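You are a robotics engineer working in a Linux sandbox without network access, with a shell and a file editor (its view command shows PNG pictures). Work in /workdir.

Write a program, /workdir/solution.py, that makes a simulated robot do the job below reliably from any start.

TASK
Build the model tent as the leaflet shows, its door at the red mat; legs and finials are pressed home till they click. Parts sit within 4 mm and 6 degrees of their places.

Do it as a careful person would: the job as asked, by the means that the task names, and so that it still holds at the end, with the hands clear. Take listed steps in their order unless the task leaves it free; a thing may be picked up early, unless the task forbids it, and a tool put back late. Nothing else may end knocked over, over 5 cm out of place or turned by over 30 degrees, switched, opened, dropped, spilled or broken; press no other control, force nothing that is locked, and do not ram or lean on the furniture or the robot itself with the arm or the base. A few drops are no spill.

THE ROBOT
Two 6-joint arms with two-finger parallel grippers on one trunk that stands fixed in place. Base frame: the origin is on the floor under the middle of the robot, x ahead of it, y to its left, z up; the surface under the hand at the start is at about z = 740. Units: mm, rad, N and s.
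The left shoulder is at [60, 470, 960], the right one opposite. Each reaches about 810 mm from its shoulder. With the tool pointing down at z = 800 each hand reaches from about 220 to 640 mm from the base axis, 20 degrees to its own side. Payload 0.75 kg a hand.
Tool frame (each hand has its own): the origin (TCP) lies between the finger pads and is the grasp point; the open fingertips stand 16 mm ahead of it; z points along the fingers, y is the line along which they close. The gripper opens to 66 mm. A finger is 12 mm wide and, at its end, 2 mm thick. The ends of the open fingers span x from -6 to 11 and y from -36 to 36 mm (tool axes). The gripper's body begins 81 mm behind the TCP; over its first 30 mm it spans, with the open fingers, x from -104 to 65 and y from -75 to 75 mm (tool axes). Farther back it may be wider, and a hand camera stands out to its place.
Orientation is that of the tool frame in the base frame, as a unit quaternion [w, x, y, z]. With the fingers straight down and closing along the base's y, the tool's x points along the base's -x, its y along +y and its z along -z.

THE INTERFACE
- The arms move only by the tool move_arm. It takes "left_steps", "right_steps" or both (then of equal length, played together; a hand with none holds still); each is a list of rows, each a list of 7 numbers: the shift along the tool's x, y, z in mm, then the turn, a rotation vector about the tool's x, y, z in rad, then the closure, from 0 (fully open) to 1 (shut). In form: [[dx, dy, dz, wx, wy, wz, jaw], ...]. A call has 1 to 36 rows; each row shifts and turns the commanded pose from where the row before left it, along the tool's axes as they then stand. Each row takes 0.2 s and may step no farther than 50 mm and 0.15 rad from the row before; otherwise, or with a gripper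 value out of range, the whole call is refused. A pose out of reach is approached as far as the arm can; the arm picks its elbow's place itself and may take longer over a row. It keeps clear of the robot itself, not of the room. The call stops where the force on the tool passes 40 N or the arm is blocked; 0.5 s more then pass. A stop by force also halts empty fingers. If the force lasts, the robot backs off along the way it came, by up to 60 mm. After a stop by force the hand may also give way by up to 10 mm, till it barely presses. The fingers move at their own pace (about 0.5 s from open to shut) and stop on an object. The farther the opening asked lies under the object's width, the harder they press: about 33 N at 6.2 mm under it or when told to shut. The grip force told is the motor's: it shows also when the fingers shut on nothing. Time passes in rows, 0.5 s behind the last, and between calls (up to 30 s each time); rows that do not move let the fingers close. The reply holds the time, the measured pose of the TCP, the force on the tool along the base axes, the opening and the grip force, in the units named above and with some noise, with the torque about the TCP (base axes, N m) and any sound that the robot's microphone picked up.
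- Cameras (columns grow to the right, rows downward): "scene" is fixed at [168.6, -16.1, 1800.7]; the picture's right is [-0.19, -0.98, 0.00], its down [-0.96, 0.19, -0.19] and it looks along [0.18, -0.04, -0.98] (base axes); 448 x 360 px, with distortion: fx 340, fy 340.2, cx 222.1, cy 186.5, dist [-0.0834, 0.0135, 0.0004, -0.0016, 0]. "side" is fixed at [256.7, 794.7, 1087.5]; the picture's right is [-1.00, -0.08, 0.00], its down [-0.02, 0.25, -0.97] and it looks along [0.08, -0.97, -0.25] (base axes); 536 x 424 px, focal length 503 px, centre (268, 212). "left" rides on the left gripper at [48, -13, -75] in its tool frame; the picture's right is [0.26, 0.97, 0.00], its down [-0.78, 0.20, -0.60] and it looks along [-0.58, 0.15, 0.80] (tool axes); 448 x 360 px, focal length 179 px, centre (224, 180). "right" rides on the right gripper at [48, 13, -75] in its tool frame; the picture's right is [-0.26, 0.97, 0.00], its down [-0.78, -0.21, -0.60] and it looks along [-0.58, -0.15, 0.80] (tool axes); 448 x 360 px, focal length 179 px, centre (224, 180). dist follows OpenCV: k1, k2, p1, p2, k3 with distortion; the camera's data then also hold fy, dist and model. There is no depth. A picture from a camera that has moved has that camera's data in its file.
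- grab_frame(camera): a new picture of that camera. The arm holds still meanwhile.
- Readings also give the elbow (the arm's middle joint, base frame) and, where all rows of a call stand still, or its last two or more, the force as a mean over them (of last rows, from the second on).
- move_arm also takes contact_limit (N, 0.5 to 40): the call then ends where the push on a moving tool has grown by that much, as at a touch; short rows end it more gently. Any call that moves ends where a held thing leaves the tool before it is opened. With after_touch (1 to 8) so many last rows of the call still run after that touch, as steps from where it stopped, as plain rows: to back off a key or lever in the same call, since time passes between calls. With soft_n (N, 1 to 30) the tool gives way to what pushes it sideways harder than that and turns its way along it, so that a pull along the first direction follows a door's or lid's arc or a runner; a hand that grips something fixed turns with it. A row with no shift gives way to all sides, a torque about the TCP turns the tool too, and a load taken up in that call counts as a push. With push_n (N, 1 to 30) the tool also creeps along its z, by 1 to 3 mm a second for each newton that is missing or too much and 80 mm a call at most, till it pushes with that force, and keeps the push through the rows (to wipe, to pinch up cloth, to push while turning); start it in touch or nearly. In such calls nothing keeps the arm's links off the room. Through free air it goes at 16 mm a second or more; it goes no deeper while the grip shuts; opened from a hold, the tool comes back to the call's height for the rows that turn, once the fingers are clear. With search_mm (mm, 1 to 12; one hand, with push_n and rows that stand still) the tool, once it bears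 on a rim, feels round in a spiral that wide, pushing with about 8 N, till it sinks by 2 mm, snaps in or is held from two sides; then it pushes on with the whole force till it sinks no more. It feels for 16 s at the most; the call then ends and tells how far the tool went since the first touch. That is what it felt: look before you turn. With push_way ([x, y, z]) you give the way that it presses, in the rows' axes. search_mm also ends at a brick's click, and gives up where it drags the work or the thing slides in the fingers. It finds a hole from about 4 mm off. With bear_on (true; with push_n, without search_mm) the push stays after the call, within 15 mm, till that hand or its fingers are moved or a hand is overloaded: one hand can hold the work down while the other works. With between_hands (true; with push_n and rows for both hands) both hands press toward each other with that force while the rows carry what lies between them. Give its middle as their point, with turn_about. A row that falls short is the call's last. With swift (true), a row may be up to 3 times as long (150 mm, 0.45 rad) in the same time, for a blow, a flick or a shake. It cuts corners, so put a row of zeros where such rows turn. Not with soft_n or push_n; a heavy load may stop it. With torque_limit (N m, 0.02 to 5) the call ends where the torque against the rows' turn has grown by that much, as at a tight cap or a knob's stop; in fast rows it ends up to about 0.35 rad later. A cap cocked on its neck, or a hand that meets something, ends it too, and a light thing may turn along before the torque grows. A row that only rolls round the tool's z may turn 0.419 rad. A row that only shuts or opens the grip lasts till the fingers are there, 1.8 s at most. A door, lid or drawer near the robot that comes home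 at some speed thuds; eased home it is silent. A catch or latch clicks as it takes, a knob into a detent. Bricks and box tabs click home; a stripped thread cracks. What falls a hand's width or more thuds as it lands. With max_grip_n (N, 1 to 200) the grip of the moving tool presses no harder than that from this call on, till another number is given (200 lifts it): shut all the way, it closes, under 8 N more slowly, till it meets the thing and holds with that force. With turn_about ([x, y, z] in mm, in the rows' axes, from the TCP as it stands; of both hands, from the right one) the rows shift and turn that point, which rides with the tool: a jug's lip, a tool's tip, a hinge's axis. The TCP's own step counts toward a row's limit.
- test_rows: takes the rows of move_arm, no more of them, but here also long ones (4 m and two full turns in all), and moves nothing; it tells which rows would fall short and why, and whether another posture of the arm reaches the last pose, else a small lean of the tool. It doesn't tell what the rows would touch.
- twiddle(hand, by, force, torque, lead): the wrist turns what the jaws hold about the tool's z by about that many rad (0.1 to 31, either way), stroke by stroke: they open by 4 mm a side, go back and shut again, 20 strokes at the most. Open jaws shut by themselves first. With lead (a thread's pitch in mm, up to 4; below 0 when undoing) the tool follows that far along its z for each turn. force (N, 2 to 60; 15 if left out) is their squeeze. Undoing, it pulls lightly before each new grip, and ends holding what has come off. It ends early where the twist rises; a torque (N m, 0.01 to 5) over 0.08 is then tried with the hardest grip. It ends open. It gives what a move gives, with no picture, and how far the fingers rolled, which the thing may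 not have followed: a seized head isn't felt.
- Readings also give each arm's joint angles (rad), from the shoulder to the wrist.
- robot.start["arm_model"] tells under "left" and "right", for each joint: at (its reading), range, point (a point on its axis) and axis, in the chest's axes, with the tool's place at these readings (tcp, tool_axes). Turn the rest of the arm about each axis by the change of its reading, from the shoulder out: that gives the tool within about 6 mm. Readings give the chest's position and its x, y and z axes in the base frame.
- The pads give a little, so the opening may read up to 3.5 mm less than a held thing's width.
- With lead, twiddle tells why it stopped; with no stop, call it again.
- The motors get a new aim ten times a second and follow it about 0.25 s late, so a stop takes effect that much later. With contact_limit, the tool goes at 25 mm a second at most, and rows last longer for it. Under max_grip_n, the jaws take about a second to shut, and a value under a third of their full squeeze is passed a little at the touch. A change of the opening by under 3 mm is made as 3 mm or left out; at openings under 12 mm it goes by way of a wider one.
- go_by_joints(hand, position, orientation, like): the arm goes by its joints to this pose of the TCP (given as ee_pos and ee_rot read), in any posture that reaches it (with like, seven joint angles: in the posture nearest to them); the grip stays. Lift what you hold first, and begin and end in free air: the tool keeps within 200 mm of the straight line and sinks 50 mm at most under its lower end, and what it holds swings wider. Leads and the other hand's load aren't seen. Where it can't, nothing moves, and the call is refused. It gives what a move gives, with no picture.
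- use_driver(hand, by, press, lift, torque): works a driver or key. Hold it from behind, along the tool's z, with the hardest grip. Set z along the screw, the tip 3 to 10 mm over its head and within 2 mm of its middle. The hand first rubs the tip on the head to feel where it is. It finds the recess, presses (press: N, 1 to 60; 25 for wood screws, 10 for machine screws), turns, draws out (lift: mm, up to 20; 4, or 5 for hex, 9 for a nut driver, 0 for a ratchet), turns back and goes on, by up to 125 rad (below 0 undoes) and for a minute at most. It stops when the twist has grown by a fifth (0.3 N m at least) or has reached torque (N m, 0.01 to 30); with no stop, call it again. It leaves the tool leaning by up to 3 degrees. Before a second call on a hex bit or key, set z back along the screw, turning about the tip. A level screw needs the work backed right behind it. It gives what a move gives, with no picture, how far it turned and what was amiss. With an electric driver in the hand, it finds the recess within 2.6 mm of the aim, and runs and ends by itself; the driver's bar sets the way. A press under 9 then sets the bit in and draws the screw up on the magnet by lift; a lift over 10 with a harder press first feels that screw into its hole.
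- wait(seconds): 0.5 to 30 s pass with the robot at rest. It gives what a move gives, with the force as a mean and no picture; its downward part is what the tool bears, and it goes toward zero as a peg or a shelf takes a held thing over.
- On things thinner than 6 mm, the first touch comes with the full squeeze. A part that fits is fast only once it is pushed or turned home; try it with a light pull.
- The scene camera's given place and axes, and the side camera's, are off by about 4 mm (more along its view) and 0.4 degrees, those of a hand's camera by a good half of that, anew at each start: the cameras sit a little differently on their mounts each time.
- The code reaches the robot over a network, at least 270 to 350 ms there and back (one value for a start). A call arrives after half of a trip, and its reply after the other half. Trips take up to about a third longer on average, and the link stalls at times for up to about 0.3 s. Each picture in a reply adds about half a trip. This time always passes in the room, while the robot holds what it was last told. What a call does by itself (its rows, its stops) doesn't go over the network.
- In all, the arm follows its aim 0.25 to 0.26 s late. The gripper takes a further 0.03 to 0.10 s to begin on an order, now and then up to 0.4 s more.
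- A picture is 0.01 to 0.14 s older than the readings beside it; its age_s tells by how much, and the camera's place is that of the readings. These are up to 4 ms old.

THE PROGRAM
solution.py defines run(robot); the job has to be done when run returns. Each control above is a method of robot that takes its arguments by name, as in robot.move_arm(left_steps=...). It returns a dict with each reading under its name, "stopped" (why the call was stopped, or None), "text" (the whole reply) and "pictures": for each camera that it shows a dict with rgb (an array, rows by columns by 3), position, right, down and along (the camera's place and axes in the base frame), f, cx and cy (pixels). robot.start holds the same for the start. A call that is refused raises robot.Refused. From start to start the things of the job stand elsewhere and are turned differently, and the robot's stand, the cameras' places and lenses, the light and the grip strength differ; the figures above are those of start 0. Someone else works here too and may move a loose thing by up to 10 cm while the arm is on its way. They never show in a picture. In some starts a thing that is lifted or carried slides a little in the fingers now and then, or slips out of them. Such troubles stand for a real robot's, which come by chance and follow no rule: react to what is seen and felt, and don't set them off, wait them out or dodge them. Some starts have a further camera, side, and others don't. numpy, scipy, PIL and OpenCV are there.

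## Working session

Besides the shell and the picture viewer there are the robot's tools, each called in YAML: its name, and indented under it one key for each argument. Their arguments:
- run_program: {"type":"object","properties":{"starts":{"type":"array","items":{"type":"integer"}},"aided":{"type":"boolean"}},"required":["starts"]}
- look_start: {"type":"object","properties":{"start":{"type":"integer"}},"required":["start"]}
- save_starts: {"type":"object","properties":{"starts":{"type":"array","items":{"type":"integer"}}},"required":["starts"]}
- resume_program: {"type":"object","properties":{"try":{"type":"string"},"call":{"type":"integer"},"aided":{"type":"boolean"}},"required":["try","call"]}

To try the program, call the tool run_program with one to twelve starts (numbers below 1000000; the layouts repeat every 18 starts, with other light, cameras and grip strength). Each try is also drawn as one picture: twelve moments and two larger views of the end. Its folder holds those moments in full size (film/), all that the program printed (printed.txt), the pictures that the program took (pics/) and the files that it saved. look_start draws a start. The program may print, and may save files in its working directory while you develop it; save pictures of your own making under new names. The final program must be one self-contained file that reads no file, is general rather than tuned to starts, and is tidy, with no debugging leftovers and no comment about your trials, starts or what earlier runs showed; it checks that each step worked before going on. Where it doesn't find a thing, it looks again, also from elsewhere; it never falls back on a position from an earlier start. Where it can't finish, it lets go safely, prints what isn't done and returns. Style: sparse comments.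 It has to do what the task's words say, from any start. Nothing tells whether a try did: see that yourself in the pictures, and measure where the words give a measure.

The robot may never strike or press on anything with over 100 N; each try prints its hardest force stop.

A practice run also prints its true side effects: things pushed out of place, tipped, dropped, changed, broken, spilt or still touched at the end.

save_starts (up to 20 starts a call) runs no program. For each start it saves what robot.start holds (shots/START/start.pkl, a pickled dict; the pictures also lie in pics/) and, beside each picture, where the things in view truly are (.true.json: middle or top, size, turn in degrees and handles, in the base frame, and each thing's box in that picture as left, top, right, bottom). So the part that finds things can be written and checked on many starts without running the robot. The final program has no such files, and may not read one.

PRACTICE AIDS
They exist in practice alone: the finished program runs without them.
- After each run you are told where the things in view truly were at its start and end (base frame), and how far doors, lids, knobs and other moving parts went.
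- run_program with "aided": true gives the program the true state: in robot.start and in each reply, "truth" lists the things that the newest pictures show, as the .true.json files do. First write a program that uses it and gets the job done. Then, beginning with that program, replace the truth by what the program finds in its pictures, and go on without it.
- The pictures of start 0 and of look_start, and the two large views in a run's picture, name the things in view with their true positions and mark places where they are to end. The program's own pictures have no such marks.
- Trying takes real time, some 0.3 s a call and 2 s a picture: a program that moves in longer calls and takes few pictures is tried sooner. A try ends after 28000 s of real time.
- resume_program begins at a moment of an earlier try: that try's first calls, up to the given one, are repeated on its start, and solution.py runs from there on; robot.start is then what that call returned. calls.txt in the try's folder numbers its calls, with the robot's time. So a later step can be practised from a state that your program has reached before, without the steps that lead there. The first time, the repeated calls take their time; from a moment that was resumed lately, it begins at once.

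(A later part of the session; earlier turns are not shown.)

```bash
cd /workdir; cat src/f_arm.py src/g_kit.py src/h_site.py
```

```text
from e_world import *
# ---------------------------------------------------------------- arms

WIDE_OPEN = 66.0
# The part of the fingers that holds, in the tool's frame.
PINCH = np.array([3.0, 0, 8])
# How far the aim must lead each joint before it moves, downward and upward.
STICKING = np.array([[-2, -36, -12, -3, -4, -2], [2, -4, 1, 3, 4, 2]]) / 1000
STIFFNESS = np.array([100, 270, 330, 30, 100, 25]) * 1000.0


class Joints(Frame):
    """The flange as the joints place it; the errors are their offsets and the shoulder's sag."""

    def __init__(self, world, side):
        self.side, self.q = side, np.zeros(6)
        super().__init__(world, None, np.zeros(7), np.diag(np.array([1, 1, 1.2, 2, 2, 2, 0.6]) * DEG) ** 2)

    @staticmethod
    def effects(q):
        out = (UPPER_ARM * np.sin(q[1] + CRANK) + FOREARM * np.sin(q[1] + q[2])) / 500 - 0.8
        return np.c_[np.eye(6), [0, out, 0, 0, 0, 0]]

    def error(self, q):
        return self.effects(q) @ self.local

    @property
    def T(self):
        return chain(self.side, self.q + self.error(self.q))[0]

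    def twists(self):
        J = np.zeros((6, len(self.world.cov)))
        J[:, self.at] = chain(self.side, self.q + self.error(self.q))[1] @ self.effects(self.q)
        return J

    def correct(self, change):
        self.local = self.local + change[self.at]


class Arm(Frame):
    """A hand with its camera; its own error is what the joints' offsets leave unexplained."""

    PLAY = spread(0.8, 0.2)

    def __init__(self, world, robot, side):
        self.robot, self.side, self.joints = robot, side, Joints(world, side)
        super().__init__(world, self.joints, pose(), self.PLAY)
        world.arms[side] = self
        self.signs = np.array([-1, 1, 1, -1, 1, -1]) if side == 'left' else np.ones(6)
        self.fingers = [Frame(world, self, pose(), spread(0.1, 0.05), kind) for kind in ('finger-', 'finger+')]
        self.sticking, self.jaw, self.held = STICKING.copy(), 0.0, None
        self.read(robot.start)
        self.aim, self.aim_known = chain(side, self.q)[0], False
        self.mount = inv(self.aim) @ camera_pose(robot.start['pictures'][side])
        self.camera = Frame(world, self, self.mount, spread((2.2, 2.2, 3.5), 0.3))

    @property
    def q(self):
        return self.joints.q

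    def read(self, reply):
        """Takes in the readings; the joint angles are refined by the finer places of tool and elbow."""
        def value(name):
            return np.array(reply[f'{self.side}_{name}'], float)

        q = np.delete(value('joint angles'), 2) * self.signs
        T, twists, (_, fore) = chain(self.side, q)
        tool, elbow = (twists[:3] + np.cross(twists[3:].T, F[:3, 3]).T for F in (T, fore))
        J = np.vstack([tool * 8, elbow * [4, 4, 0, 0, 0, 0], np.eye(6) * 1500])
        off = np.r_[(value('ee_pos') - T[:3, 3]) * 8, (value('elbow') - fore[:3, 3]) * 4, np.zeros(6)]
        self.arrive(q + np.linalg.lstsq(J, off, rcond=None)[0])
        self.force, self.opening = value('contact_force'), float(value('opening'))
        for finger, s in zip(self.fingers, BOTH):
            finger.local = pose(NORTH * s * self.opening / 2)

    def arrive(self, q):
        kept = np.exp(-0.01 - abs(q - self.q).sum() / 0.8)
        self.joints.q, self.local = q, twist(untwist(self.local) * kept)
        self.world.cov[self.at] *= kept
        self.world.cov[:, self.at] *= kept
        self.loosen(self.PLAY * (1 - kept ** 2))

    def picture(self):
        view = View(self.robot.grab_frame(camera=self.side)['pictures'][self.side])
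        self.arrive(joints_for(self.side, view.T @ inv(self.mount))[0])
        return view

    def bulk(self, q=None):
        T, _, links = chain(self.side, (self.q if q is None else q) + self.joints.error(self.q))
        return [(SHAPES['palm'], T), (SHAPES['camera'], T)] + [(SHAPES['link'], link) for link in links]

    def solve(self, T):
        """The joint readings at which the hand truly has the pose T."""
        q = joints_for(self.side, T @ inv(self.local))[0]
        return q - self.joints.error(q)

    def jump(self, q):
        """Lets the robot go to a posture by itself, which also makes its aim known again."""
        T = chain(self.side, q)[0]
        self.read(self.robot.go_by_joints(
            hand=self.side, position=T[:3, 3].tolist(), like=np.insert(q * self.signs, 2, 0).tolist(),
            orientation=np.roll(Rotation.from_matrix(T[:3, :3]).as_quat(), 1).tolist()))
        self.aim, self.aim_known = T, True

    def send(self, aims):
        """Plays commanded poses, and gives the replies' text."""
        rows, text = [], ''
        for T in aims:
            d = untwist(inv(self.aim) @ T)
            n = int(max(norm(d[:3]) / 48, norm(d[3:]) / 0.145)) + 1
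            steps = [self.aim @ twist(d * k / n) for k in range(n + 1)]
            rows += [[*untwist(inv(a) @ b).tolist(), self.jaw] for a, b in zip(steps, steps[1:])]
            self.aim = T
        self.stopped = False
        for first in range(0, len(rows), 36):
            reply = self.robot.move_arm(**{self.side + '_steps': rows[first:first + 36]})
            self.read(reply)
            text += reply['text']
            if reply['stopped'] or 'out of reach' in reply['text']:
                self.aim, self.aim_known, self.stopped = chain(self.side, self.q)[0], False, True
                break
        return text

    def follow(self, path, rest=2, free=True):
        """Leads the joints along a path, each as far ahead as it takes to overcome its friction."""
        path = np.array([self.q] + list(path))
        lead = np.clip(joints_for(self.side, self.aim)[0] - self.q, *self.sticking)
        way, aims = np.zeros(6), []
        for k in range(1, len(path)):
            ahead = path[min(k + 1, len(path) - 1)] - path[max(min(k - 1, len(path) - 3), 0)]
            way = np.where(abs(ahead) > 0.0005, np.sign(ahead), way)
            lead = np.where(way > 0, self.sticking[1], np.where(way < 0, self.sticking[0], lead))
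            aims += [chain(self.side, q + lead)[0] for q in path[k - (k == 1):k + 1]]
        text = self.send(aims + aims[-1:] * rest)
        if free and not self.stopped:
            miss = np.clip(path[-1] - self.q, -0.012, 0.012) * abs(way)
            self.sticking += miss * np.where(way == np.array(BOTH)[:, None], 0.45, 0.1)
            self.sticking = np.sort(np.clip(self.sticking, STICKING - 0.03, STICKING + 0.03), 0)
        return text

    def line(self, T, speed=8.0, **options):
        start = self.T
        d = untwist(inv(start) @ T)
        n = int(max(norm(d[:3]), 200 * norm(d[3:])) / speed) + 1
        return self.follow([self.solve(start @ twist(d * k / n)) for k in range(1, n + 1)], **options)

    def push(self, T, point, force):
        """Aims beyond the pose T so that a force bears on a point, without the hand turning."""
        q = self.solve(T)
        bend = chain(self.side, q)[1].T @ np.r_[force, np.cross(point, force)] / STIFFNESS
        goal = q + bend + np.where(bend > 0, self.sticking[1], self.sticking[0])
        start = joints_for(self.side, self.aim)[0]
        return self.send([chain(self.side, start + (goal - start) * t)[0] for t in (0.25, 0.5, 0.75, 1, 1, 1)])

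    def open_to(self, width):
        self.jaw = float(np.clip(1 - width / WIDE_OPEN, 0, 1))
        return self.send([self.aim] * 3)
from f_arm import *
# ---------------------------------------------------------------- the kit

LYING = pose((0, 0, 8.2), about_y(86 * DEG)) @ pose((0, 0, -13.5))
WALLS = ('end wall', 'end wall', 'door wall', 'window wall')
# What stands on the table, the largest first, and what it holds.
STOCK = [('leaflet', []), ('base', []), ('roof', []),
         ('wall holder', [(kind, flat(0, y, 10)) for kind, y in zip(WALLS, WALL_PLACES)]),
         ('gable holder', [('gable frame', flat(0, 25.5 * s, 10, np.pi / 2)) for s in BOTH]),
         ('leg holder', [('leg', flat(x, 0, 10)) for x in LEG_PLACES]),
         ('ridge pole', []), ('finial', []), ('finial', [])]


class Slot(namedtuple('Slot', 'kind x y z yaw', defaults=[0])):
    """A part's place on the base, whose mat lies toward -y."""

    @property
    def T(self):
        return flat(*self[1:])


STEPS = [[Slot('leg', 90 * a, 60 * b, 15) for a in BOTH for b in BOTH],
         [Slot('end wall', 90 * a, 0, 15, np.pi / 2) for a in BOTH] + [Slot('window wall', 0, 60, 15)],
         [Slot('door wall', 0, -60, 15)],
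         [Slot('gable frame', 90 * a, 0, 101) for a in BOTH],
         [Slot('ridge pole', 0, 0, 150.6)],
         [Slot('roof', 0, 0, 104.5)],
         [Slot('finial', 90 * a, 0, 165) for a in BOTH]]


def grip_at(point, azimuth, tilt, flip=1):
    """The tool pinching a point, leaning so that its camera is below it, or above it when flipped."""
    a = about_z(azimuth)
    return tool_pose(point, a[:, 1] * flip, a @ [np.sin(tilt), 0, -np.cos(tilt)]) @ pose(-PINCH)


class Kind:
    """How a kind of part is held: its width there, how deep it goes in, and the points that must meet."""

    def __init__(self, width, entry, height, keys, offsets=(0,), azimuths=(0,), tilts=range(-10, 56, 5),
                 flips=(1,), turns=2, clicks=False):
        self.width, self.entry, self.keys, self.clicks = width, entry, np.array(keys, float), clicks
        styles = np.array(list(itertools.product(offsets, azimuths, tilts, flips)), float)
        self.turns = flat(0, 0, 0, np.arange(turns) * 2 * np.pi / turns)
        self.grips = np.array([grip_at((x, 0, height), az * DEG, tilt * DEG, flip) for x, az, tilt, flip in styles])
        self.costs = (styles[:, 0] / 60) ** 2 + ((styles[:, 1] - np.mean(azimuths)) / 70) ** 2
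        self.gap = width + 16
        self.skin = hand_skin(self.gap)


LONG_WALL = Kind(4, 20, 74, [(-78, 0, 0), (78, 0, 0)], range(-60, 61, 20))
KINDS = {
    'leg': Kind(12, 20, 74, [(0, 0, 0)], turns=24, clicks=True),
    'end wall': Kind(4, 20, 74, [(-48, 0, 0), (48, 0, 0)], range(-30, 31, 15)),
    'window wall': LONG_WALL,
    'door wall': LONG_WALL,
    'gable frame': Kind(16, 14, 43, [(0, -60, 0), (0, 60, 0)], azimuths=range(45, 136, 15)),
    'ridge pole': Kind(16, 27.5, 9, [(-90, 0, 0), (90, 0, 0)], range(-50, 51, 25)),
    'roof': Kind(24, 15, 70, [(-90, 0, 59), (90, 0, 59)], range(-15, 16, 15)),
    'finial': Kind(16, 13, 10, [(0, 0, 0)], tilts=range(0, 101, 5), flips=BOTH, turns=24, clicks=True),
}
from g_kit import *
# ---------------------------------------------------------------- looking and moving about

PARKED = {'left': grip_at((340, 390, 1030), -65 * DEG, 35 * DEG),
          'right': grip_at((340, -390, 1030), 65 * DEG, 35 * DEG)}
LINK_AXIS = np.outer(np.arange(0, 301, 30), UP)
SURE = 0.45


class Site:
    """The robot and what it knows of the table."""

    def __init__(self, robot):
        self.robot, self.world = robot, World()
        self.arms = [Arm(self.world, robot, side) for side in SHOULDER]
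        self.overhead = Frame(self.world, None, camera_pose(robot.start['pictures']['scene']), spread((4, 4, 7), 0.4))

    def other(self, arm):
        return self.arms[arm is self.arms[0]]

    def things(self, without=()):
        """What stands on the table, without what the hands carry."""
        carried = [frame for arm in self.arms for frame in arm.family()]
        return [(body.shape, body.T) for body in self.world.bodies() if body not in carried and body not in without]

    def look(self, arm=None):
        view = arm.picture() if arm else View(self.robot.grab_frame(camera='scene')['pictures']['scene'])
        view.camera = arm.camera if arm else self.overhead
        view.found = self.world.observe(view, view.camera)
        return view

    def search(self, view, kind, content, known=None, reach=600):
        """Where on the table the picture best shows a thing with its content; a known place has the benefit of the doubt."""
        view.T, resting = view.camera.T, LYING if kind == 'finial' else pose()
        gain = view.evidence(self.world.scene(view.camera, known.family() if known else ()))
        group = [(SHAPES[kind], resting)] + [(SHAPES[name], local) for name, local in content]
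        old = known.T @ inv(resting) if known else flat(440, 0, TABLE)
        found = view.search(gain, group, old[:2, 3], reach)
        if known:
            found = [entry for entry in found if kind == 'finial' or np.cos(yaw_of(entry[1]) - yaw_of(old)) > 0]
            score, _, share = view.polish(gain, group, old, 1500, 1.5, 3, 1)
            found.append((score * 1.15 + 10, old, share))
        score, T, share = max(found, key=lambda entry: entry[0], default=(0, old, 0))
        return T @ resting, share

    def put(self, body, T, shift, turn):
        """Takes a body to rest on the table, about at T."""
        body.reset(None, T, np.zeros((6, 6)))
        body.loosen(body.level((shift, shift, 0.1), (0.02, 0.02, turn)))

    def survey(self):
        for arm in self.arms:
            arm.jump(arm.solve(PARKED[arm.side]))
        view = self.look()
        for kind, content in STOCK:
            T, score = self.search(view, kind, content)
            if score < 0.05:
                raise Setback(f'no {kind} in sight')
            body = Frame(self.world, None, T, np.zeros((6, 6)), kind)
            self.put(body, T, 6, 15 if kind == 'finial' else 2)
            for name, local in content:
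                Frame(self.world, body, local, spread((0.4, 0.4, 0.1), 0.4), name)
        self.world.observe(view, self.overhead)
        for arm in self.arms:
            self.world.fit(self.look(arm), arm.camera, arm.fingers)

    def track(self, body, view, reach=120):
        """Finds a thing on the table again, and tells how far it has moved."""
        family = body.family()
        T, share = self.search(view, body.kind, [(part.kind, inv(body.T) @ part.T) for part in family[1:]], body, reach)
        moved = norm(apply(T, body.shape.hull) - apply(body.T, body.shape.hull)).max()
        if moved > 2:
            self.put(body, T, 3, 6 if body.kind == 'finial' else 2)
            view.found.update(self.world.fit(view, view.camera, family))
        return moved

    def outline_of(self, arm):
        pts = hand_skin(arm.opening)
        return pts if arm.held is None else np.vstack([pts, apply(arm.held.local, arm.held.shape.skin(6))])

    def apart(self, arm, path, pts):
        """The least distance from the other arm and its load along a path of joint angles."""
        other, mine = self.other(arm), []
        for q in path:
            T, _, links = chain(arm.side, q + arm.joints.error(q))
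            mine += [apply(T, pts[::4])] + [apply(link, LINK_AXIS) for link in links]
        mine = np.vstack(mine)
        return min(shape.distance(apply(inv(T), mine)).min()
                   for shape, T in other.bulk() + [(body.shape, body.T) for body in other.family() if body.shape])

    def raised(self, arm, T, height):
        """A pose that much higher, drawn toward the shoulder as far as the reach asks."""
        inward = (SHOULDER[arm.side] - T[:3, 3]) * [1, 1, 0]
        for back in range(0, 200, 15):
            higher = shifted(T, UP * height + inward / norm(inward) * back)
            if height == 0 or spare(arm.side, higher) > 5:
                return higher
        return T

    def swing(self, arm, T):
        """Goes through free air to T, as low as clears everything."""
        if not arm.aim_known:
            arm.jump(arm.solve(self.raised(arm, arm.T, 30)))
        pts, relief, best = self.outline_of(arm), Relief(self.things(), 9), None
        for cruise in (0, 800, 835, 870, 900, 930, 960, 1000, 1040):
            corners = [arm.q] + [arm.solve(self.raised(arm, end, max(cruise - apply(end, pts)[:, 2].min(), 0)))
                                 for end in (arm.T, T)] + [arm.solve(T)]
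            path = []
            for a, b in zip(corners, corners[1:]):
                path += list(np.linspace(a, b, int(norm((b - a) * [600, 600, 450, 150, 200, 120]) / 12) + 2)[1:])
            poses = np.array([chain(arm.side, q + arm.joints.error(q))[0] for q in path])
            clear = relief.clearance(poses, pts)
            from_ends = np.minimum(*(norm(poses[:, :3, 3] - end[:3, 3]) for end in (arm.T, T)))
            lack = (np.maximum(np.minimum(from_ends / 3, 15) - clear, 0).sum()
                    + 5 * max(15 - self.apart(arm, path[::2], pts), 0))
            if best is None or lack < best[0] - 1:
                best = lack, path
            if lack < 1:
                break
        path = best[1]
        text = arm.follow(path[:-2][::-2][::-1] + path[-2:])
        if arm.stopped:
            raise Setback('the arm was stopped on its way')
        return text

    def park(self, arm):
        if norm(arm.T[:3, 3] - PARKED[arm.side][:3, 3]) > 30:
            self.swing(arm, PARKED[arm.side])

    def gate(self, arm, T, without=()):
        """The nearest pose with room all round from which a straight line leads to T."""
        pts, things = self.outline_of(arm), self.things(without)
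        wide, narrow = Relief(things, 10), Relief(things, 3)
        sideways = [(0, 0)] + [(r * np.cos(a), r * np.sin(a)) for r in (20, 40) for a in np.arange(8) * np.pi / 4]
        offsets = np.array([(x, y, z) for x, y in sideways for z in range(0, 150, 10)])
        offsets = offsets[np.argsort(norm(offsets * [2, 2, 1]))]
        gates = shifted(np.tile(T, (len(offsets), 1, 1)), offsets)
        usable = spare(arm.side, gates) > 4
        gates, offsets = gates[usable], offsets[usable]
        clear = wide.clearance(gates, pts)
        for k in np.flatnonzero(clear > 6):
            way = shifted(np.tile(T, (12, 1, 1)), np.outer(np.arange(1, 13) / 12, offsets[k]))
            if narrow.clearance(way, pts).min() > 0:
                return gates[k]
        return gates[clear.argmax()] if len(gates) else T
```

```bash
cd /workdir; cat src/i_build.py spy.py lg.sh solution.py fr1.py tl.py; ls runs
```

```text
from h_site import *
# ---------------------------------------------------------------- handling


def rate(side, kind, poses, relief, lift):
    """The cost of each tool pose; infinite where it is out of reach or the hand would hit something."""
    room = np.minimum(spare(side, poses), spare(side, shifted(poses, UP * lift)) + 4)
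    clear, usable = np.full(room.shape, -99.0), room > 9
    clear[usable] = relief.clearance(poses[usable], kind.skin)
    down = -poses[..., 2, :3]
    cost = (8 / np.maximum(room, 1) + 1.5 * (1 - down[..., 2]) + 3 * np.maximum(-down[..., 0] - 0.1, 0) ** 2
            + 3 * down[..., 1] ** 2 + 0.5 / np.maximum(clear + 2, 1))
    return np.where(clear > -1, cost, np.inf)


class Builder(Site):
    def grips_on(self, name, T):
        return T @ KINDS[name].turns @ KINDS[name].grips[:, None]

    def choose(self, slots):
        """The hardest of the open places, with the best part, arm and grip for it."""
        relief, plans, picks = Relief(self.things()), [], {}
        for slot in slots:
            name, kind, options = slot.kind, KINDS[slot.kind], []
            for arm in self.arms:
                placing = rate(arm.side, kind, self.grips_on(name, self.base.T @ slot.T), relief, kind.entry + 12).min(1)
                for part in self.loose(name):
                    if (arm, part) not in picks:
                        picks[arm, part] = rate(arm.side, kind, self.grips_on(name, part.T), Relief(self.things([part])), 35)
                    costs = picks[arm, part] + (placing + kind.costs)[:, None]
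                    style, turn = np.unravel_index(costs.argmin(), costs.shape)
                    options.append((costs.min(), slot, arm, part, kind.turns[turn] @ kind.grips[style]))
            plans.append(min(options, key=lambda option: option[0]))
        return max(plans, key=lambda plan: plan[0] if np.isfinite(plan[0]) else -1)

    def loose(self, name):
        return [body for body in self.world.bodies() if body.kind == name and body.parent is not self.base]

    def pick(self, arm, part, grip):
        kind, stand = KINDS[part.kind], part.parent or part
        self.park(self.other(arm))
        arm.jaw = 1 - kind.gap / WIDE_OPEN
        self.swing(arm, self.gate(arm, shifted(part.T @ grip, UP * 45)))
        if self.track(stand, self.look(arm)) > 8:
            raise Setback(f'the {part.kind} has moved')
        for height in (22, 0):
            for _ in range(3):
                goal = shifted(part.T @ grip, UP * height)
                arm.line(goal, 5)
                if arm.stopped:
                    raise Setback('the hand met something')
                self.look(arm)
                miss = apply(inv(shifted(part.T @ grip, UP * height)) @ arm.T, PINCH) - PINCH
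                if norm(miss * [0.7, 1, 0.5]) < (2.5 if height else 1.3):
                    break
        arm.open_to(0)
        if abs(arm.opening - kind.width + 1.5) > 3:
            raise Setback(f'the fingers closed to {arm.opening:.0f} mm')
        self.attach(arm, part, grip)
        stand.loosen(stand.level((1, 1, 0), (0, 0, 0.5))) if stand is not part else None
        arm.line(shifted(arm.T, UP * 35), 5)
        self.look(arm)

    def attach(self, arm, part, grip):
        """Closed fingers centre a part, and square it if they lie on flat faces."""
        local = inv(arm.T) @ part.T
        turn = rotvec((local @ grip)[:3, :3]) * [1, 0, 1]
        local = pose(PINCH) @ pose(R=rot(-turn)) @ pose(-PINCH) @ local
        local = shifted(local, -NORTH * apply(local @ grip, PINCH)[1])
        cov = carried(spread((1.2, 0.4, 1.2), (1.5, 2, 1.5)), inv(local) @ pose(PINCH))
        part.reset(arm, arm.T @ local, cov)
        arm.held = part

    def seat(self, arm, slot):
        part = arm.held
        kind = KINDS[part.kind]
        places = slot.T @ kind.turns
        costs = rate(arm.side, kind, self.base.T @ places @ inv(part.local), Relief(self.things()), kind.entry + 12)
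        place = places[costs.argmin()]

        def goal(height):
            return shifted(self.base.T @ place @ inv(part.local), UP * height)

        def miss():
            return apply(part.T, kind.keys) - apply(self.base.T @ place, kind.keys)

        hover = kind.entry + 8
        self.swing(arm, self.gate(arm, goal(hover + 10)))
        self.look(arm)
        for _ in range(4):
            for height in (hover + 2, hover - 1, hover - 4):
                arm.line(goal(height), 5)
                self.look(arm)
                if norm(miss()[:, :2]).max() < 1.0:
                    break
            arm.line(goal(kind.entry - 7), 3, free=False)
            if miss()[:, 2].mean() < kind.entry - 3:
                break
            part.loosen(carried(spread((1, 0.3, 1), (1.5, 2, 1.5)), inv(part.local) @ pose(PINCH)))
        else:
            raise Setback('the part does not go in')
        text = arm.line(goal(0), 3, free=False)
        for force in (11, 15, 19, 24, 30) if kind.clicks else (4,):
            if 'snap' in text or arm.stopped:
                break
            text = arm.push(goal(0), apply(self.base.T @ place, kind.keys.mean(0)), -UP * force)
        self.look(arm)
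        arm.open_to(kind.gap)
        arm.held = None
        part.reset(self.base, self.base.T @ place, spread((0.5, 0.5, 1), 0.7))
        self.base.loosen(self.base.level((1, 1, 0), (0, 0, 0.4)))
        arm.line(self.gate(arm, shifted(arm.T, UP * 30)), 5)
        self.look(arm)

    def open_slots(self):
        for step in STEPS:
            slots = [slot for slot in step if slot not in self.filled]
            if slots:
                return slots
        return []

    def begin(self):
        self.survey()
        self.base, = [body for body in self.world.bodies() if body.kind == 'base']
        self.filled = {}

    def advance(self):
        cost, slot, arm, part, grip = self.choose(self.open_slots())
        if not np.isfinite(cost):
            raise Setback(f'no grip for the {slot.kind}')
        try:
            self.pick(arm, part, grip)
        except Setback as e:
            if 'moved' in str(e):
                return
            raise
        self.seat(arm, slot)
        self.filled[slot] = part

    def build(self):
        while self.open_slots():
            self.advance()
        for arm in self.arms:
            self.park(arm)
"""Development logging: wraps the builder, compares with the truth, keeps snapshots."""
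import sys,time,pickle,io,os,traceback,functools
sys.path.insert(0,'/workdir/src'); sys.path.insert(0,'/workdir')
import numpy as np
np.set_printoptions(precision=1,suppress=True,linewidth=220)
NM={'model base':'base','tent leg':'leg','striped roof':'roof'}
class Tap:
    def __init__(s,robot): s.r=robot; s.start=robot.start; s.Refused=robot.Refused; s.n=0; s.last=robot.start; s.truth=robot.start.get('truth',[]); s.time=0
    def __getattr__(s,name):
        def call(**kw):
            s.n+=1; r=getattr(s.r,name)(**kw); s.last=r; s.time=r.get('time_s',s.time)
            if r.get('truth'): s.truth=r['truth']
            return r
        return call
def dump(obj,path,M):
    class P(pickle.Pickler):
        def persistent_id(s,o):
            if isinstance(o,Tap): return 'robot'
            if isinstance(o,M.Shape): return [k for k,v in M.SHAPES.items() if v is o][0]
    b=io.BytesIO(); P(b).dump(obj); return b.getvalue()
def load(b,M,tap=None):
    class U(pickle.Unpickler):
        def persistent_load(s,k): return tap if k=='robot' else M.SHAPES[k]
    return U(io.BytesIO(b)).load()
def run(robot,M,main,resume=None):
    tap=Tap(robot); out=open('log.txt','w'); snaps=open('snaps.pkl','wb'); moves=[]; t0=time.time(); c0=time.process_time()
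    def say(*a): print(f'{tap.n:4d}',*a,file=out,flush=True)
    M.say=say
    def true_of(b):
        c=M.apply(b.T,b.shape.middle); L=[t for t in tap.truth if NM.get(t['name'],t['name'])==b.kind]
        return min(L,key=lambda t:M.norm(np.array(t['centre'])-c)) if L else None
    def err(b):
        t=true_of(b)
        if not t: return ''
        if b.kind=='base': return f"base{M.apply(b.T,[0,0,17])-t['centre']}{M.wrap(M.yaw_of(b.T)/M.DEG-t['yaw'],360):.1f}"
        return f"{b.kind}{M.apply(b.T,b.shape.middle)-t['centre']}t{np.degrees(np.arccos(min(b.T[2,2],1))):.0f}/{t['tilt']}"
    def inbase(b,site):
        t,tb=true_of(b),true_of(site.base)
        if not(t and tb): return ''
        a=M.yaw_of(site.base.T); B=M.flat(*tb['centre'][:2],740,a)
        return f"true-in-base{M.apply(M.inv(B),t['centre'])} est{M.apply(M.inv(site.base.T)@b.T,b.shape.middle)} yaw{M.wrap(t['yaw']-tb['yaw'],180):.0f} tilt{t['tilt']} foot{t['foot_top_z'][0]-740:.0f}"
    ob=M.World.observe
    def observe(w,view,camera):
        before=dump((w,camera),None,M); f=ob(w,view,camera)
        pickle.dump((tap.n,before,dump((w,camera),None,M),[p for p in tap.last['pictures'].values()][:1],tap.truth),snaps); snaps.flush()
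        return f
    M.World.observe=observe
    lk=M.Site.look
    def look(site,arm=None,*a,**k):
        v=lk(site,arm,*a,**k); s=''
        focus=getattr(site,'_focus',None)
        if focus is not None: s=err(focus)+' '+(inbase(focus,site) if M.norm((focus.T-site.base.T)[:2,3])<150 else '')
        if hasattr(site,'base'): s+=' '+err(site.base)
        say('  look',arm.side[0] if arm else 's',' '.join(f'{b.kind[:4]}{n}/{x*100:.0f}' for b,(n,x) in v.found.items() if b is focus or b is getattr(site,'base',None) or (focus is not None and b is focus.parent) or (x<.35 and n>25)),'|',s)
        return v
    M.Site.look=look
    sd=M.Arm.send
    def send(arm,aims):
        t=sd(arm,aims); r=tap.last; qa=M.joints_for(arm.side,aims[-1])[0]
        moves.append((tap.n,arm.side,qa,arm.q,r[arm.side+'_contact_force'],r[arm.side+'_torque'],arm.held and arm.held.kind,arm.stopped,r['text']))
        extra=[l for l in t.split('\n') if l.strip() and not l.startswith(('left_','right_','time_s','chest')) and 'joints allow' not in l]
        if arm.stopped or any(k in t.lower() for k in('heard','left the','slip')): say('  !',r['stopped'],' / '.join(extra)[:300])
        return t
    M.Arm.send=send
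    ln=M.Arm.line
    def line(arm,T,*a,**k):
        d=T[:3,3]-arm.T[:3,3]; t=ln(arm,T,*a,**k); say('  line',d,'miss',arm.T[:3,3]-T[:3,3],'rot',M.rotvec(arm.T[:3,:3]@T[:3,:3].T)/M.DEG,'F',arm.force.round(),'o',arm.opening); return t
    M.Arm.line=line
    pu=M.Arm.push
    def push(arm,T,p,f,*a,**k):
        t=pu(arm,T,p,f,*a,**k); say('  push',f,'at',arm.T[:3,3]-T[:3,3],'rot',M.rotvec(arm.T[:3,:3]@T[:3,:3].T)/M.DEG,'F',arm.force.round()); return t
    M.Arm.push=push
    def traced(cls,name):
        f=getattr(cls,name)
        def g(site,*a,**k):
            d=[]
            for x in a:
                if isinstance(x,M.Arm): d.append(x.side)
                elif isinstance(x,M.Frame): d.append(x.kind); site._focus=x if name in('pick',) else getattr(site,'_focus',None)
                elif isinstance(x,np.ndarray) and x.shape==(4,4): d.append(f'{x[:3,3].round()} tilt{np.degrees(np.arccos(np.clip(-x[2,2],-1,1))):.0f}')
                elif isinstance(x,tuple) and isinstance(x[0],str): d.append(str(tuple(x[:3])))
            say(name.upper(),*d,f't={tap.time:.0f} real={time.time()-t0:.0f} cpu={time.process_time()-c0:.0f}')
            try: return f(site,*a,**k)
            except M.Setback as e: say('SETBACK in',name,e); raise
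        setattr(cls,name,g)
    for name in('pick','seat','swing','drag','hand_over','lay_down','recover','mend'):
        if hasattr(M.Builder,name): traced(M.Builder,name)
    pt=M.Site.put
    def put(site,b,T,*a): say('  put',b.kind,T[:3,3].round(),round(M.yaw_of(T)/M.DEG),'was',b.T[:3,3].round()); pt(site,b,T,*a)
    M.Site.put=put
    ad=M.Builder.advance
    def advance(site):
        open(f'state_{tap.n}.pkl','wb').write(dump(site,None,M)); say('STATE'); return ad(site)
    M.Builder.advance=advance
    try:
        if resume:
            tap.n=resume[1]; site=load(open(f'/workdir/runs/{resume[0]}/state_{resume[1]}.pkl','rb').read(),M,tap); site.build()
        else: main(tap)
    except Exception: s=traceback.format_exc(); say(s); print(s[-200:])
    finally:
        pickle.dump(moves,open('moves.pkl','wb')); print('calls',tap.n,'time',tap.time,'real',round(time.time()-t0),'cpu',round(time.process_time()-c0))
#!/bin/bash
# lg.sh run from to
awk -v a=$2 -v b=$3 '$1+0>=a && $1+0<=b && $1 ~ /^[0-9]+$/' runs/$1*/log.txt | grep -v -E "STATE|^ +3 +put" | sed -E 's/ real=[0-9]+ cpu=[0-9]+//; s/ +/ /g; s/\[ /[/g; s/ \]/]/g; s/true-in-base/T/; s/-0\. /0 /g; s/\. / /g; s/\.\]/]/g; s/ base\[[^]]*\][-0-9.]*$//' | cut -c1-${4:-200}
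import sys; sys.path.insert(0,'/workdir')
import spy, i_build as M
def main(r):
    b=M.Builder(r); b.begin(); b.build()
def run(robot): spy.run(robot,M,main)
import pickle,numpy as np,sys,glob,re
sys.path.insert(0,'src')
from c_kin import *
from tl import save
np.set_printoptions(precision=1,suppress=True,linewidth=200)
def data(pat):
    D=[]
    for f in sorted(glob.glob(pat)):
        m=pickle.load(open(f,'rb')); prev={}
        lines={int(l.split()[0]) for l in open(f.replace('moves.pkl','log.txt')) if ' line [' in l}
        for n,side,qa,q,F,tq,held,st,text in m:
            if side in prev and n in lines and not st and not prev[side][2] and F[2]<4:
                T,J,_=chain(side,q); tau=-J.T@np.r_[F,np.array(tq)*1000+np.cross(T[:3,3],F)]/1000
                D.append(dict(run=f.split('/')[1],side=side,n=n,q=q,dq=q-prev[side][0],e=qa-q,e0=prev[side][1],tau=tau,held=held,T=T))
            prev[side]=(q,qa-q,st)
    return D
if __name__=='__main__':
    D=data('runs/01[45]*/moves.pkl'); print(len(D))
    import cv2
    im=np.full((600,1500,3),255,np.uint8)
    for d in D:
        for j in range(6):
            x=np.arcsinh(d['dq'][j]*1000/2)*45+250+500*(j%3); y=150+300*(j//3)-(d['e'][j]*1000+(20 if j==1 else 0))*(4 if j in(1,2) else 8)
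            r=(norm(d['T'][:2,3]-SHOULDER[d['side']][:2])-400)/350
            cv2.circle(im,(int(x),int(y)),2,(int(255*np.clip(r,0,1)),150*(d['side']=='left'),int(255*np.clip(1-r,0,1))),-1)
    for j in range(6):
        cv2.line(im,(250+500*(j%3),300*(j//3)+10),(250+500*(j%3),300*(j//3)+290),(0,0,0)); cv2.line(im,(20+500*(j%3),300*(j//3)+150),(480+500*(j%3),300*(j//3)+150),(0,0,0))
    save(im,'a')
import pickle, json, numpy as np, cv2
from PIL import Image
def start(i): return pickle.load(open(f'/workdir/shots/{i}/start.pkl','rb'))
def up(a,k=2,interp=cv2.INTER_CUBIC): return cv2.resize(a,None,fx=k,fy=k,interpolation=interp)
def save(a,n): Image.fromarray(np.clip(a,0,255).astype(np.uint8)).save('/workdir/v/'+n+'.png')
def grid(ims,cols):
    h=max(i.shape[0] for i in ims); w=max(i.shape[1] for i in ims)
    rows=(len(ims)+cols-1)//cols
    o=np.zeros((rows*h,cols*w,3),np.uint8)
    for k,i in enumerate(ims): o[k//cols*h:k//cols*h+i.shape[0],k%cols*w:k%cols*w+i.shape[1]]=i
    return o
def rd(p): return np.array(Image.open(p).convert('RGB'))
def ray(c,u,v):
    x=(u-c['cx'])/c['f']; y=(v-c['cy'])/c.get('fy',c['f'])
    if 'dist' in c:
        x,y=cv2.undistortPoints(np.array([[[x,y]]],float),np.eye(3),np.array(c['dist'],float))[0,0]
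    d=np.array(c['right'])*x+np.array(c['down'])*y+np.array(c['along'])
    return np.array(c['position'],float),d/np.linalg.norm(d)
def tri(rays):
    A=np.zeros((3,3));b=np.zeros(3)
    for o,d in rays:
        M=np.eye(3)-np.outer(d,d);A+=M;b+=M@o
    return np.linalg.solve(A,b)
002_start4
003_start4
004_start4
005_start0
006_start0
007_start0
008_start0
009_start0
010_start0
011_start5
012_start18
012_start19
012_start20
012_start21
012_start22
012_start23
012_start24
012_start25
012_start26
013_start13
014_start13
015_start13
015_start14
```

View /workdir/start0/pics/000_scene.png

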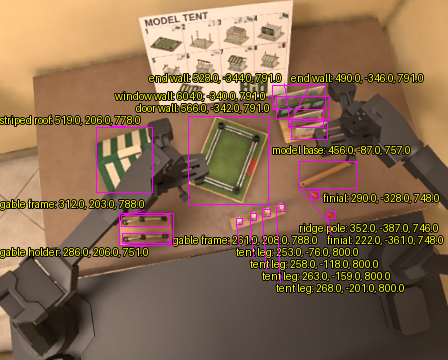

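```bash
cd /workdir; ls runs/015_start14 runs/015_start14/film; ./lg.sh 015_start14 100 190 190; cat feas3.py | head -80
```

```text
runs/015_start14:
calls.txt
film
film.png
log.txt
moves.pkl
pics
printed.txt
snaps.pkl
solution.py
state_112.pkl
state_137.pkl
state_161.pkl
state_185.pkl
state_210.pkl
state_240.pkl
state_264.pkl
state_28.pkl
state_292.pkl
state_317.pkl
state_5.pkl
state_57.pkl
state_89.pkl

runs/015_start14/film:
00_0s.png
01_27s.png
02_62s.png
03_94s.png
04_124s.png
05_183s.png
06_237s.png
07_350s.png
08_437s.png
09_544s.png
10_749s.png
11_793s.png
 100 line [0 0 35] miss [-0.7 -0.9 -2.7] rot [-0.7 0.2 0.1] F [0 -2 -4] o 10.6
 101 look r base608/64 leg83/52 | leg[-0.9 -0.7 -0.9]t3/1
 101 SEAT right ('leg', 90, 60) t=225
 101 SWING right [347 -77 876] tilt2 t=225
 103 look r base1011/57 leg86/51 | leg[0.4 -1.3 0.2]t1/3 T[89.2 58.5 106] est[89.3 58.8 106.2] yaw2 tilt3 foot56
 104 line [-0.4 -1 -11.2] miss [0.7 0 0.1] rot [0.4 0 -0.2] F [1 1 2] o 10.6
 105 look r base1004/56 leg84/49 | leg[0.1 -1.6 -0.1]t0/3 T[90.3 59.3 95] est[90.6 59.9 94.9] yaw2 tilt3 foot45
 106 line [0.6 0.1 -16.9] miss [2.6 -1.1 1.1] rot [-0.3 -0.4 0.2] F [2 1 2] o 10.6
 107 line [-2.6 1.1 -14.1] miss [0.8 0.4 1.2] rot [-0.1 0 -0] F [2 1 2] o 10.6
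 108 ! None heard: snap
 108 push [0 0 -11] at [1.2 -0.3 -0.4] rot [0.1 0.1 -0.2] F [3 4 17]
 109 look r base1007/56 leg67/46 | leg[-0.5 -0.9 -0.1]t0/0 T[89.4 60.4 65] est[90.3 60.2 64.9] yaw3 tilt0 foot15
 111 line [0 0 40] miss [0 -0.4 -2.1] rot [-0.4 0.1 -0] F [-2 -1 -4] o 27.6
 112 look r base1001/56 leg58/71 | leg[-0.6 -0.5 0.2]t0/0 T[89.5 60.3 65] est[90.2 59.9 65.1] yaw3 tilt0 foot15
 112 PICK right end wall [17 0 82] tilt35 t=248
 112 SWING right [450 -311 877] tilt35 t=248
 114 look r wall233/53 end 148/69 base278/60 | end wall[-1.1 -0.6 0.1]t0/0
 115 line [-1.4 -0.3 -26.8] miss [0.3 -0.2 2.1] rot [-0.1 -0.1 -0.4] F [2 0 2] o 19.6
 116 look r wall333/50 end 173/59 base209/60 | end wall[-1 -0.6 0.1]t0/0
 117 line [0.6 0 -24.2] miss [-0.3 -0.7 1.1] rot [-0.2 -0.1 -0.5] F [1 0 1] o 19.6
 118 look r wall385/45 end 201/49 base136/58 | end wall[-0.9 -0.6 0.1]t0/0
 120 line [0 0 35] miss [-0.4 -1.7 0.8] rot [-0.4 -0.2 0] F [-1 0 -3] o 2.8
 121 look r base187/58 end 178/35 | end wall[0 0.6 1.3]t1/1
 121 SEAT right ('end wall', -90, 0) t=268
 121 SWING right [504 -19 875] tilt35 t=268
 124 look r base864/60 end 178/25 | end wall[-0.7 1.3 0.7]t1/1 T[-67.5 -1.3 87] est[-66.7 -3.4 87.7] yaw-86 tilt1 foot46
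 125 line [23 -1.1 -1.6] miss [1.4 -2.7 -5.1] rot [-0.5 0.6 -0.3] F [-11 -9 0] o 2.8
 126 look r base639/61 end 84/34 | end wall[-0.1 1.6 0.6]t1/1 T[-90 4.9 80] est[-89.8 2.6 80.6] yaw-87 tilt1 foot39
 127 line [-0.5 2.3 2.3] miss [0.2 -0.7 -5] rot [-0.3 0.4 0.1] F [10 8 -1] o 2.8
 128 look r base635/62 end 87/34 | end wall[-0.5 1.8 0.4]t1/1 T[-89.2 2.8 78] est[-88.6 0.3 78.3] yaw-86 tilt1 foot37
 129 line [0.9 0.2 1.6] miss [-0.3 -0.6 -2.9] rot [-0.2 0.4 0.2] F [2 3 -1] o 2.8
 130 look r base633/62 end 87/35 | end wall[-0.7 0.9 0.8]t1/1 T[-89.3 1.8 77] est[-88.5 0.1 77.7] yaw-86 tilt1 foot36
 131 line [1.1 0.1 -8.7] miss [-0.3 0.8 1.4] rot [0.2 0 0.1] F [-2 -2 5] o 2.8
 132 line [0.3 -0.8 -14.4] miss [2.4 2 12.9] rot [1.3 -0.4 -0.4] F [7 2 15] o 3.0
 133 push [0 0 -4] at [1.5 2.6 12.5] rot [1.3 -0.4 -0.5] F [7 7 16]
 134 look r base590/64 end 62/33 | end wall[-0.8 2.5 0.5]t1/2 T[-91.5 -1 69] est[-90.7 -4.2 69.4] yaw-87 tilt2 foot27
 136 line [0 0 40] miss [-0.1 -1.8 -6.6] rot [-0.5 0.7 -0.2] F [-2 -1 -3] o 19.8
 137 look r base697/64 end 85/50 | end wall[-0.7 -1.7 0.2]t1/3 T[-92.5 -0.9 56] est[-91.5 0.2 56.1] yaw-90 tilt3 foot15
 137 PICK right window wall [-2 0 82] tilt5 t=302
 137 SWING right [528 -304 877] tilt5 t=302
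 139 look r wall549/36 wind243/73 fini30/28 base22/64 | window wall[-0.2 -1.1 0]t0/0
 140 line [0.7 0.8 -24.2] miss [-0.7 -1.3 1.1] rot [0.1 -0.2 0.2] F [2 0 2] o 19.8
 141 look r wall586/33 wind282/69 fini31/28 base27/62 | window wall[-0.1 -1 0]t0/0
 142 line [1.6 1.2 -22.9] miss [-0.6 -0.4 0.7] rot [0.1 -0.2 0.1] F [2 0 2] o 19.8
 143 look r wall568/32 wind322/70 fini34/30 base28/65 | window wall[-0.1 -1 0]t0/0
 145 line [0 0 35] miss [-1.5 0.8 1.3] rot [0.1 0 0.2] F [-1 1 -3] o 2.8
 146 look r wind243/68 base52/44 fini34/25 | window wall[-0.4 -0.6 0.3]t1/0
 146 SEAT right ('window wall', 0, 60) t=323
 146 SWING right [440 -88 875] tilt5 t=323
 148 look r base723/64 wind243/75 | window wall[0.3 0.1 -1]t0/1 T[3 80.1 94] est[3.1 79.7 93] yaw0 tilt1 foot51
 149 line [1 19.7 -7] miss [-1.2 -1.4 -3.3] rot [-0.2 0.2 0.5] F [-6 -8 -1] o 2.8
 150 look r base629/63 wind243/65 roof34/34 | window wall[0.1 -0.5 -1.3]t0/1 T[1.1 61.2 84] est[1.5 61.3 82.7] yaw0 tilt1 foot41
 151 line [1.3 1.3 0.3] miss [-0.1 -0.8 -2] rot [0 0.5 -0.2] F [-6 -8 -1] o 2.8
 152 look r base700/65 wind241/62 roof32/33 | window wall[0.1 0.2 -0.7]t0/2 T[0.1 61.3 82] est[0.5 60.8 81.3] yaw0 tilt2 foot39
 153 line [0 0.8 -1.3] miss [0.6 0.5 0.3] rot [0.2 0.2 -0.2] F [6 7 -1] o 2.8
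 154 look r base666/68 wind242/74 | window wall[0.7 -0.4 -1.4]t0/1 T[-0.1 59.3 82] est[-0.2 59.4 80.6] yaw0 tilt1 foot39
 155 line [-0.3 -0.6 -11.6] miss [-0.4 -0.1 -1] rot [0.1 -0.1 -0.1] F [2 1 2] o 2.8
 156 line [0.4 0.1 -12] miss [-0.1 0.2 -0.4] rot [0 -0.2 0.1] F [2 2 2] o 2.8
 157 push [0 0 -4] at [-0.8 -0.8 -1.5] rot [-0.1 0.1 0.1] F [-2 -2 6]
 158 look r base709/70 wind198/71 | window wall[0.4 -0.8 -1.2]t0/0 T[1 60.2 56] est[1.2 60.6 54.7] yaw0 tilt0 foot15
 160 line [0 0 30] miss [0.1 0.2 -0.1] rot [0.3 0.1 0.6] F [-1 -2 -3] o 19.8
 161 look r base658/69 wind245/72 | window wall[1.2 -0.2 -0.2]t0/0 T[1 60.2 56] est[0.2 60 55.7] yaw0 tilt0 foot15
 161 PICK right end wall [-2 0 82] tilt5 t=352
 161 SWING right [413 -284 877] tilt5 t=352
 163 look r wall405/54 end 146/64 base117/53 fini30/34 | end wall[-0.5 -0.6 0.1]t0/0
 164 line [-0.3 0 -28.4] miss [0.4 -0.4 1.8] rot [0.2 -0.4 -0] F [1 1 2] o 19.8
 165 look r wall466/53 end 172/64 base128/55 fini35/26 | end wall[-0.5 -0.6 0.1]t0/0
 166 line [0.7 0.5 -23.9] miss [-2.6 0 -0.4] rot [-0.1 0.3 -0] F [0 -1 2] o 19.8
 167 look r wall506/51 end 207/60 base140/58 fini41/24 | end wall[-0.5 -0.6 0.1]t0/0
 168 line [3.5 -0.2 0.6] miss [-0.5 -1.8 -0.6] rot [-0.2 0.1 0.1] F [-4 -2 0] o 19.8
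 169 look r wall499/51 end 204/58 base140/56 fini41/25 | end wall[-0.5 -0.6 0.1]t0/0
 170 line [1 1.6 0.6] miss [-0.1 -0.1 -0.6] rot [0 -0.1 -0.1] F [-2 -1 1] o 19.8
 171 look r wall498/51 end 207/58 base134/55 fini42/24 | end wall[-0.5 -0.6 0.1]t0/0
 173 line [0 0 35] miss [0.6 1.2 4.1] rot [0.4 -0.6 -0.1] F [0 0 -3] o 2.8
 174 look r end 169/55 base28/46 fini34/30 | end wall[-1 0.7 0.3]t1/1
 174 SEAT right ('end wall', 90, 0) t=377
 174 SWING right [322 -15 875] tilt4 t=377
 176 look r base776/69 end 168/58 | end wall[-0.3 0.8 -0]t0/1 T[110.4 -1.9 94] est[110.9 -3.3 93.9] yaw-90 tilt1 foot53
 177 line [20.8 -1.1 -8] miss [0.5 -0.1 -2.6] rot [-0.1 0.2 -0.2] F [-5 -7 -1] o 2.8
 178 look r base760/71 end 171/63 | end wall[-0.7 0.6 -0.8]t0/1 T[89.6 1.1 84] est[90.5 0 83.2] yaw-90 tilt1 foot42
 179 line [0.4 0 -14.2] miss [1 -0.6 -2.3] rot [0 -0.1 0.1] F [2 3 2] o 2.8
 180 line [-1 0.6 -10.7] miss [0.4 0.3 -0.3] rot [0 -0.1 0.1] F [1 2 3] o 2.8
 181 push [0 0 -4] at [0.6 -0.2 -0.9] rot [-0.1 -0.1 0] F [2 2 12]
 182 look r base674/68 end 133/57 | end wall[-0.5 0.8 -0.7]t0/0 T[89.6 1.1 56] est[90.3 -0.3 55.3] yaw-90 tilt0 foot15
 184 line [0 0 30] miss [-0.5 -0.4 -4.2] rot [-0.4 0.4 -0] F [-1 -1 -3] o 19.8
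 185 look r base740/72 end 161/66 | end wall[-0.4 0.7 -0.1]t0/0 T[89.6 1.1 56] est[90.2 -0.1 55.9] yaw-90 tilt0 foot15
 185 PICK right door wall [21 0 83] tilt25 t=403
 185 SWING right [484 -319 878] tilt25 t=403
 187 look r wall767/47 door262/68 base116/54 fini30/24 | door wall[-0.2 -0.1 0]t0/0
 188 line [-0.9 -0.5 -23.8] miss [-0.2 0.9 1] rot [-0.2 0 0.2] F [1 0 2] o 19.8
 189 look r wall852/47 door322/71 base80/48 fini38/25 | door wall[-0.3 -0.1 0]t0/0
 190 line [0.9 -1.1 -22.8] miss [0.4 0.3 0.7] rot [-0.2 -0.1 0.1] F [2 0 3] o 19.8
from feas import *
from scipy import ndimage as ndi
X=np.arange(330,640,15);Y=np.arange(-250,160,15);A=np.arange(0,360,10)*DEG
L=flat(*np.meshgrid(X,Y,[740],A,indexing='ij')).reshape(-1,4,4); shp=(len(X),len(Y),len(A))
R=pickle.load(open('reach.pkl','rb'))
own=['both']*4+['right']*4+['left']*2+['right','left','right','right']
F=np.array([R[i,s] if s!='both' else R[i,'left']|R[i,'right'] for i,s in enumerate(own)])
E=np.array([R[i,'left']|R[i,'right'] for i in range(14)])
rim=np.array([(x,y,0) for x in np.linspace(-120,120,31) for y in(-90,90)]+[(x,y,0) for x in(-120,120) for y in np.linspace(-90,90,23)]+[(x,y,0) for x in np.linspace(-105,105,12) for y in np.linspace(-75,75,9)],float)+[0,0,1]
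for i in range(18):
    sc=layout(i); B=[P for k,P in sc if k=='base'][0]
    d=norm(L[:,:2,3]-B[:2,3]); da=abs(wrap(yaw_of(L)-yaw_of(B)))/DEG; cost=d+2*da; s0=cost.argmin(); out=f'{i:2d} now {"".join(str(int(f)) for f in F[:,s0])}'
    for name,skip in(('all',()),('nosmall',('finial','ridge pole'))):
        rel=Relief([(SHAPES[a],b) for a,b in sc if a!='base' and a not in skip],margin=8); free=rel.clearance(L,rim)>0; free[s0]=True
        k=np.flatnonzero(free&(cost<400)); good=np.ones(len(k),bool)
        for t in np.linspace(.15,.9,6): good&=rel.clearance(flat(*(B[:3,3]+t*(L[k,:3,3]-B[:3,3])).T,yaw_of(B)+t*wrap(yaw_of(L[k])-yaw_of(B))),rim)>0
        k=k[good]
        def best(f):
            j=k[f[:,k].all(0)]
            if not len(j): return '   -   '
            j=j[cost[j].argmin()]; return f'{d[j]:3.0f}/{da[j]:3.0f}'
        out+=f' | {name} one {best(F)} either {best(E)} ends {best(F[:6])} longs+ {best(F[6:])} walls {best(F[:8])} top {best(F[8:])}'
    print(out)
```

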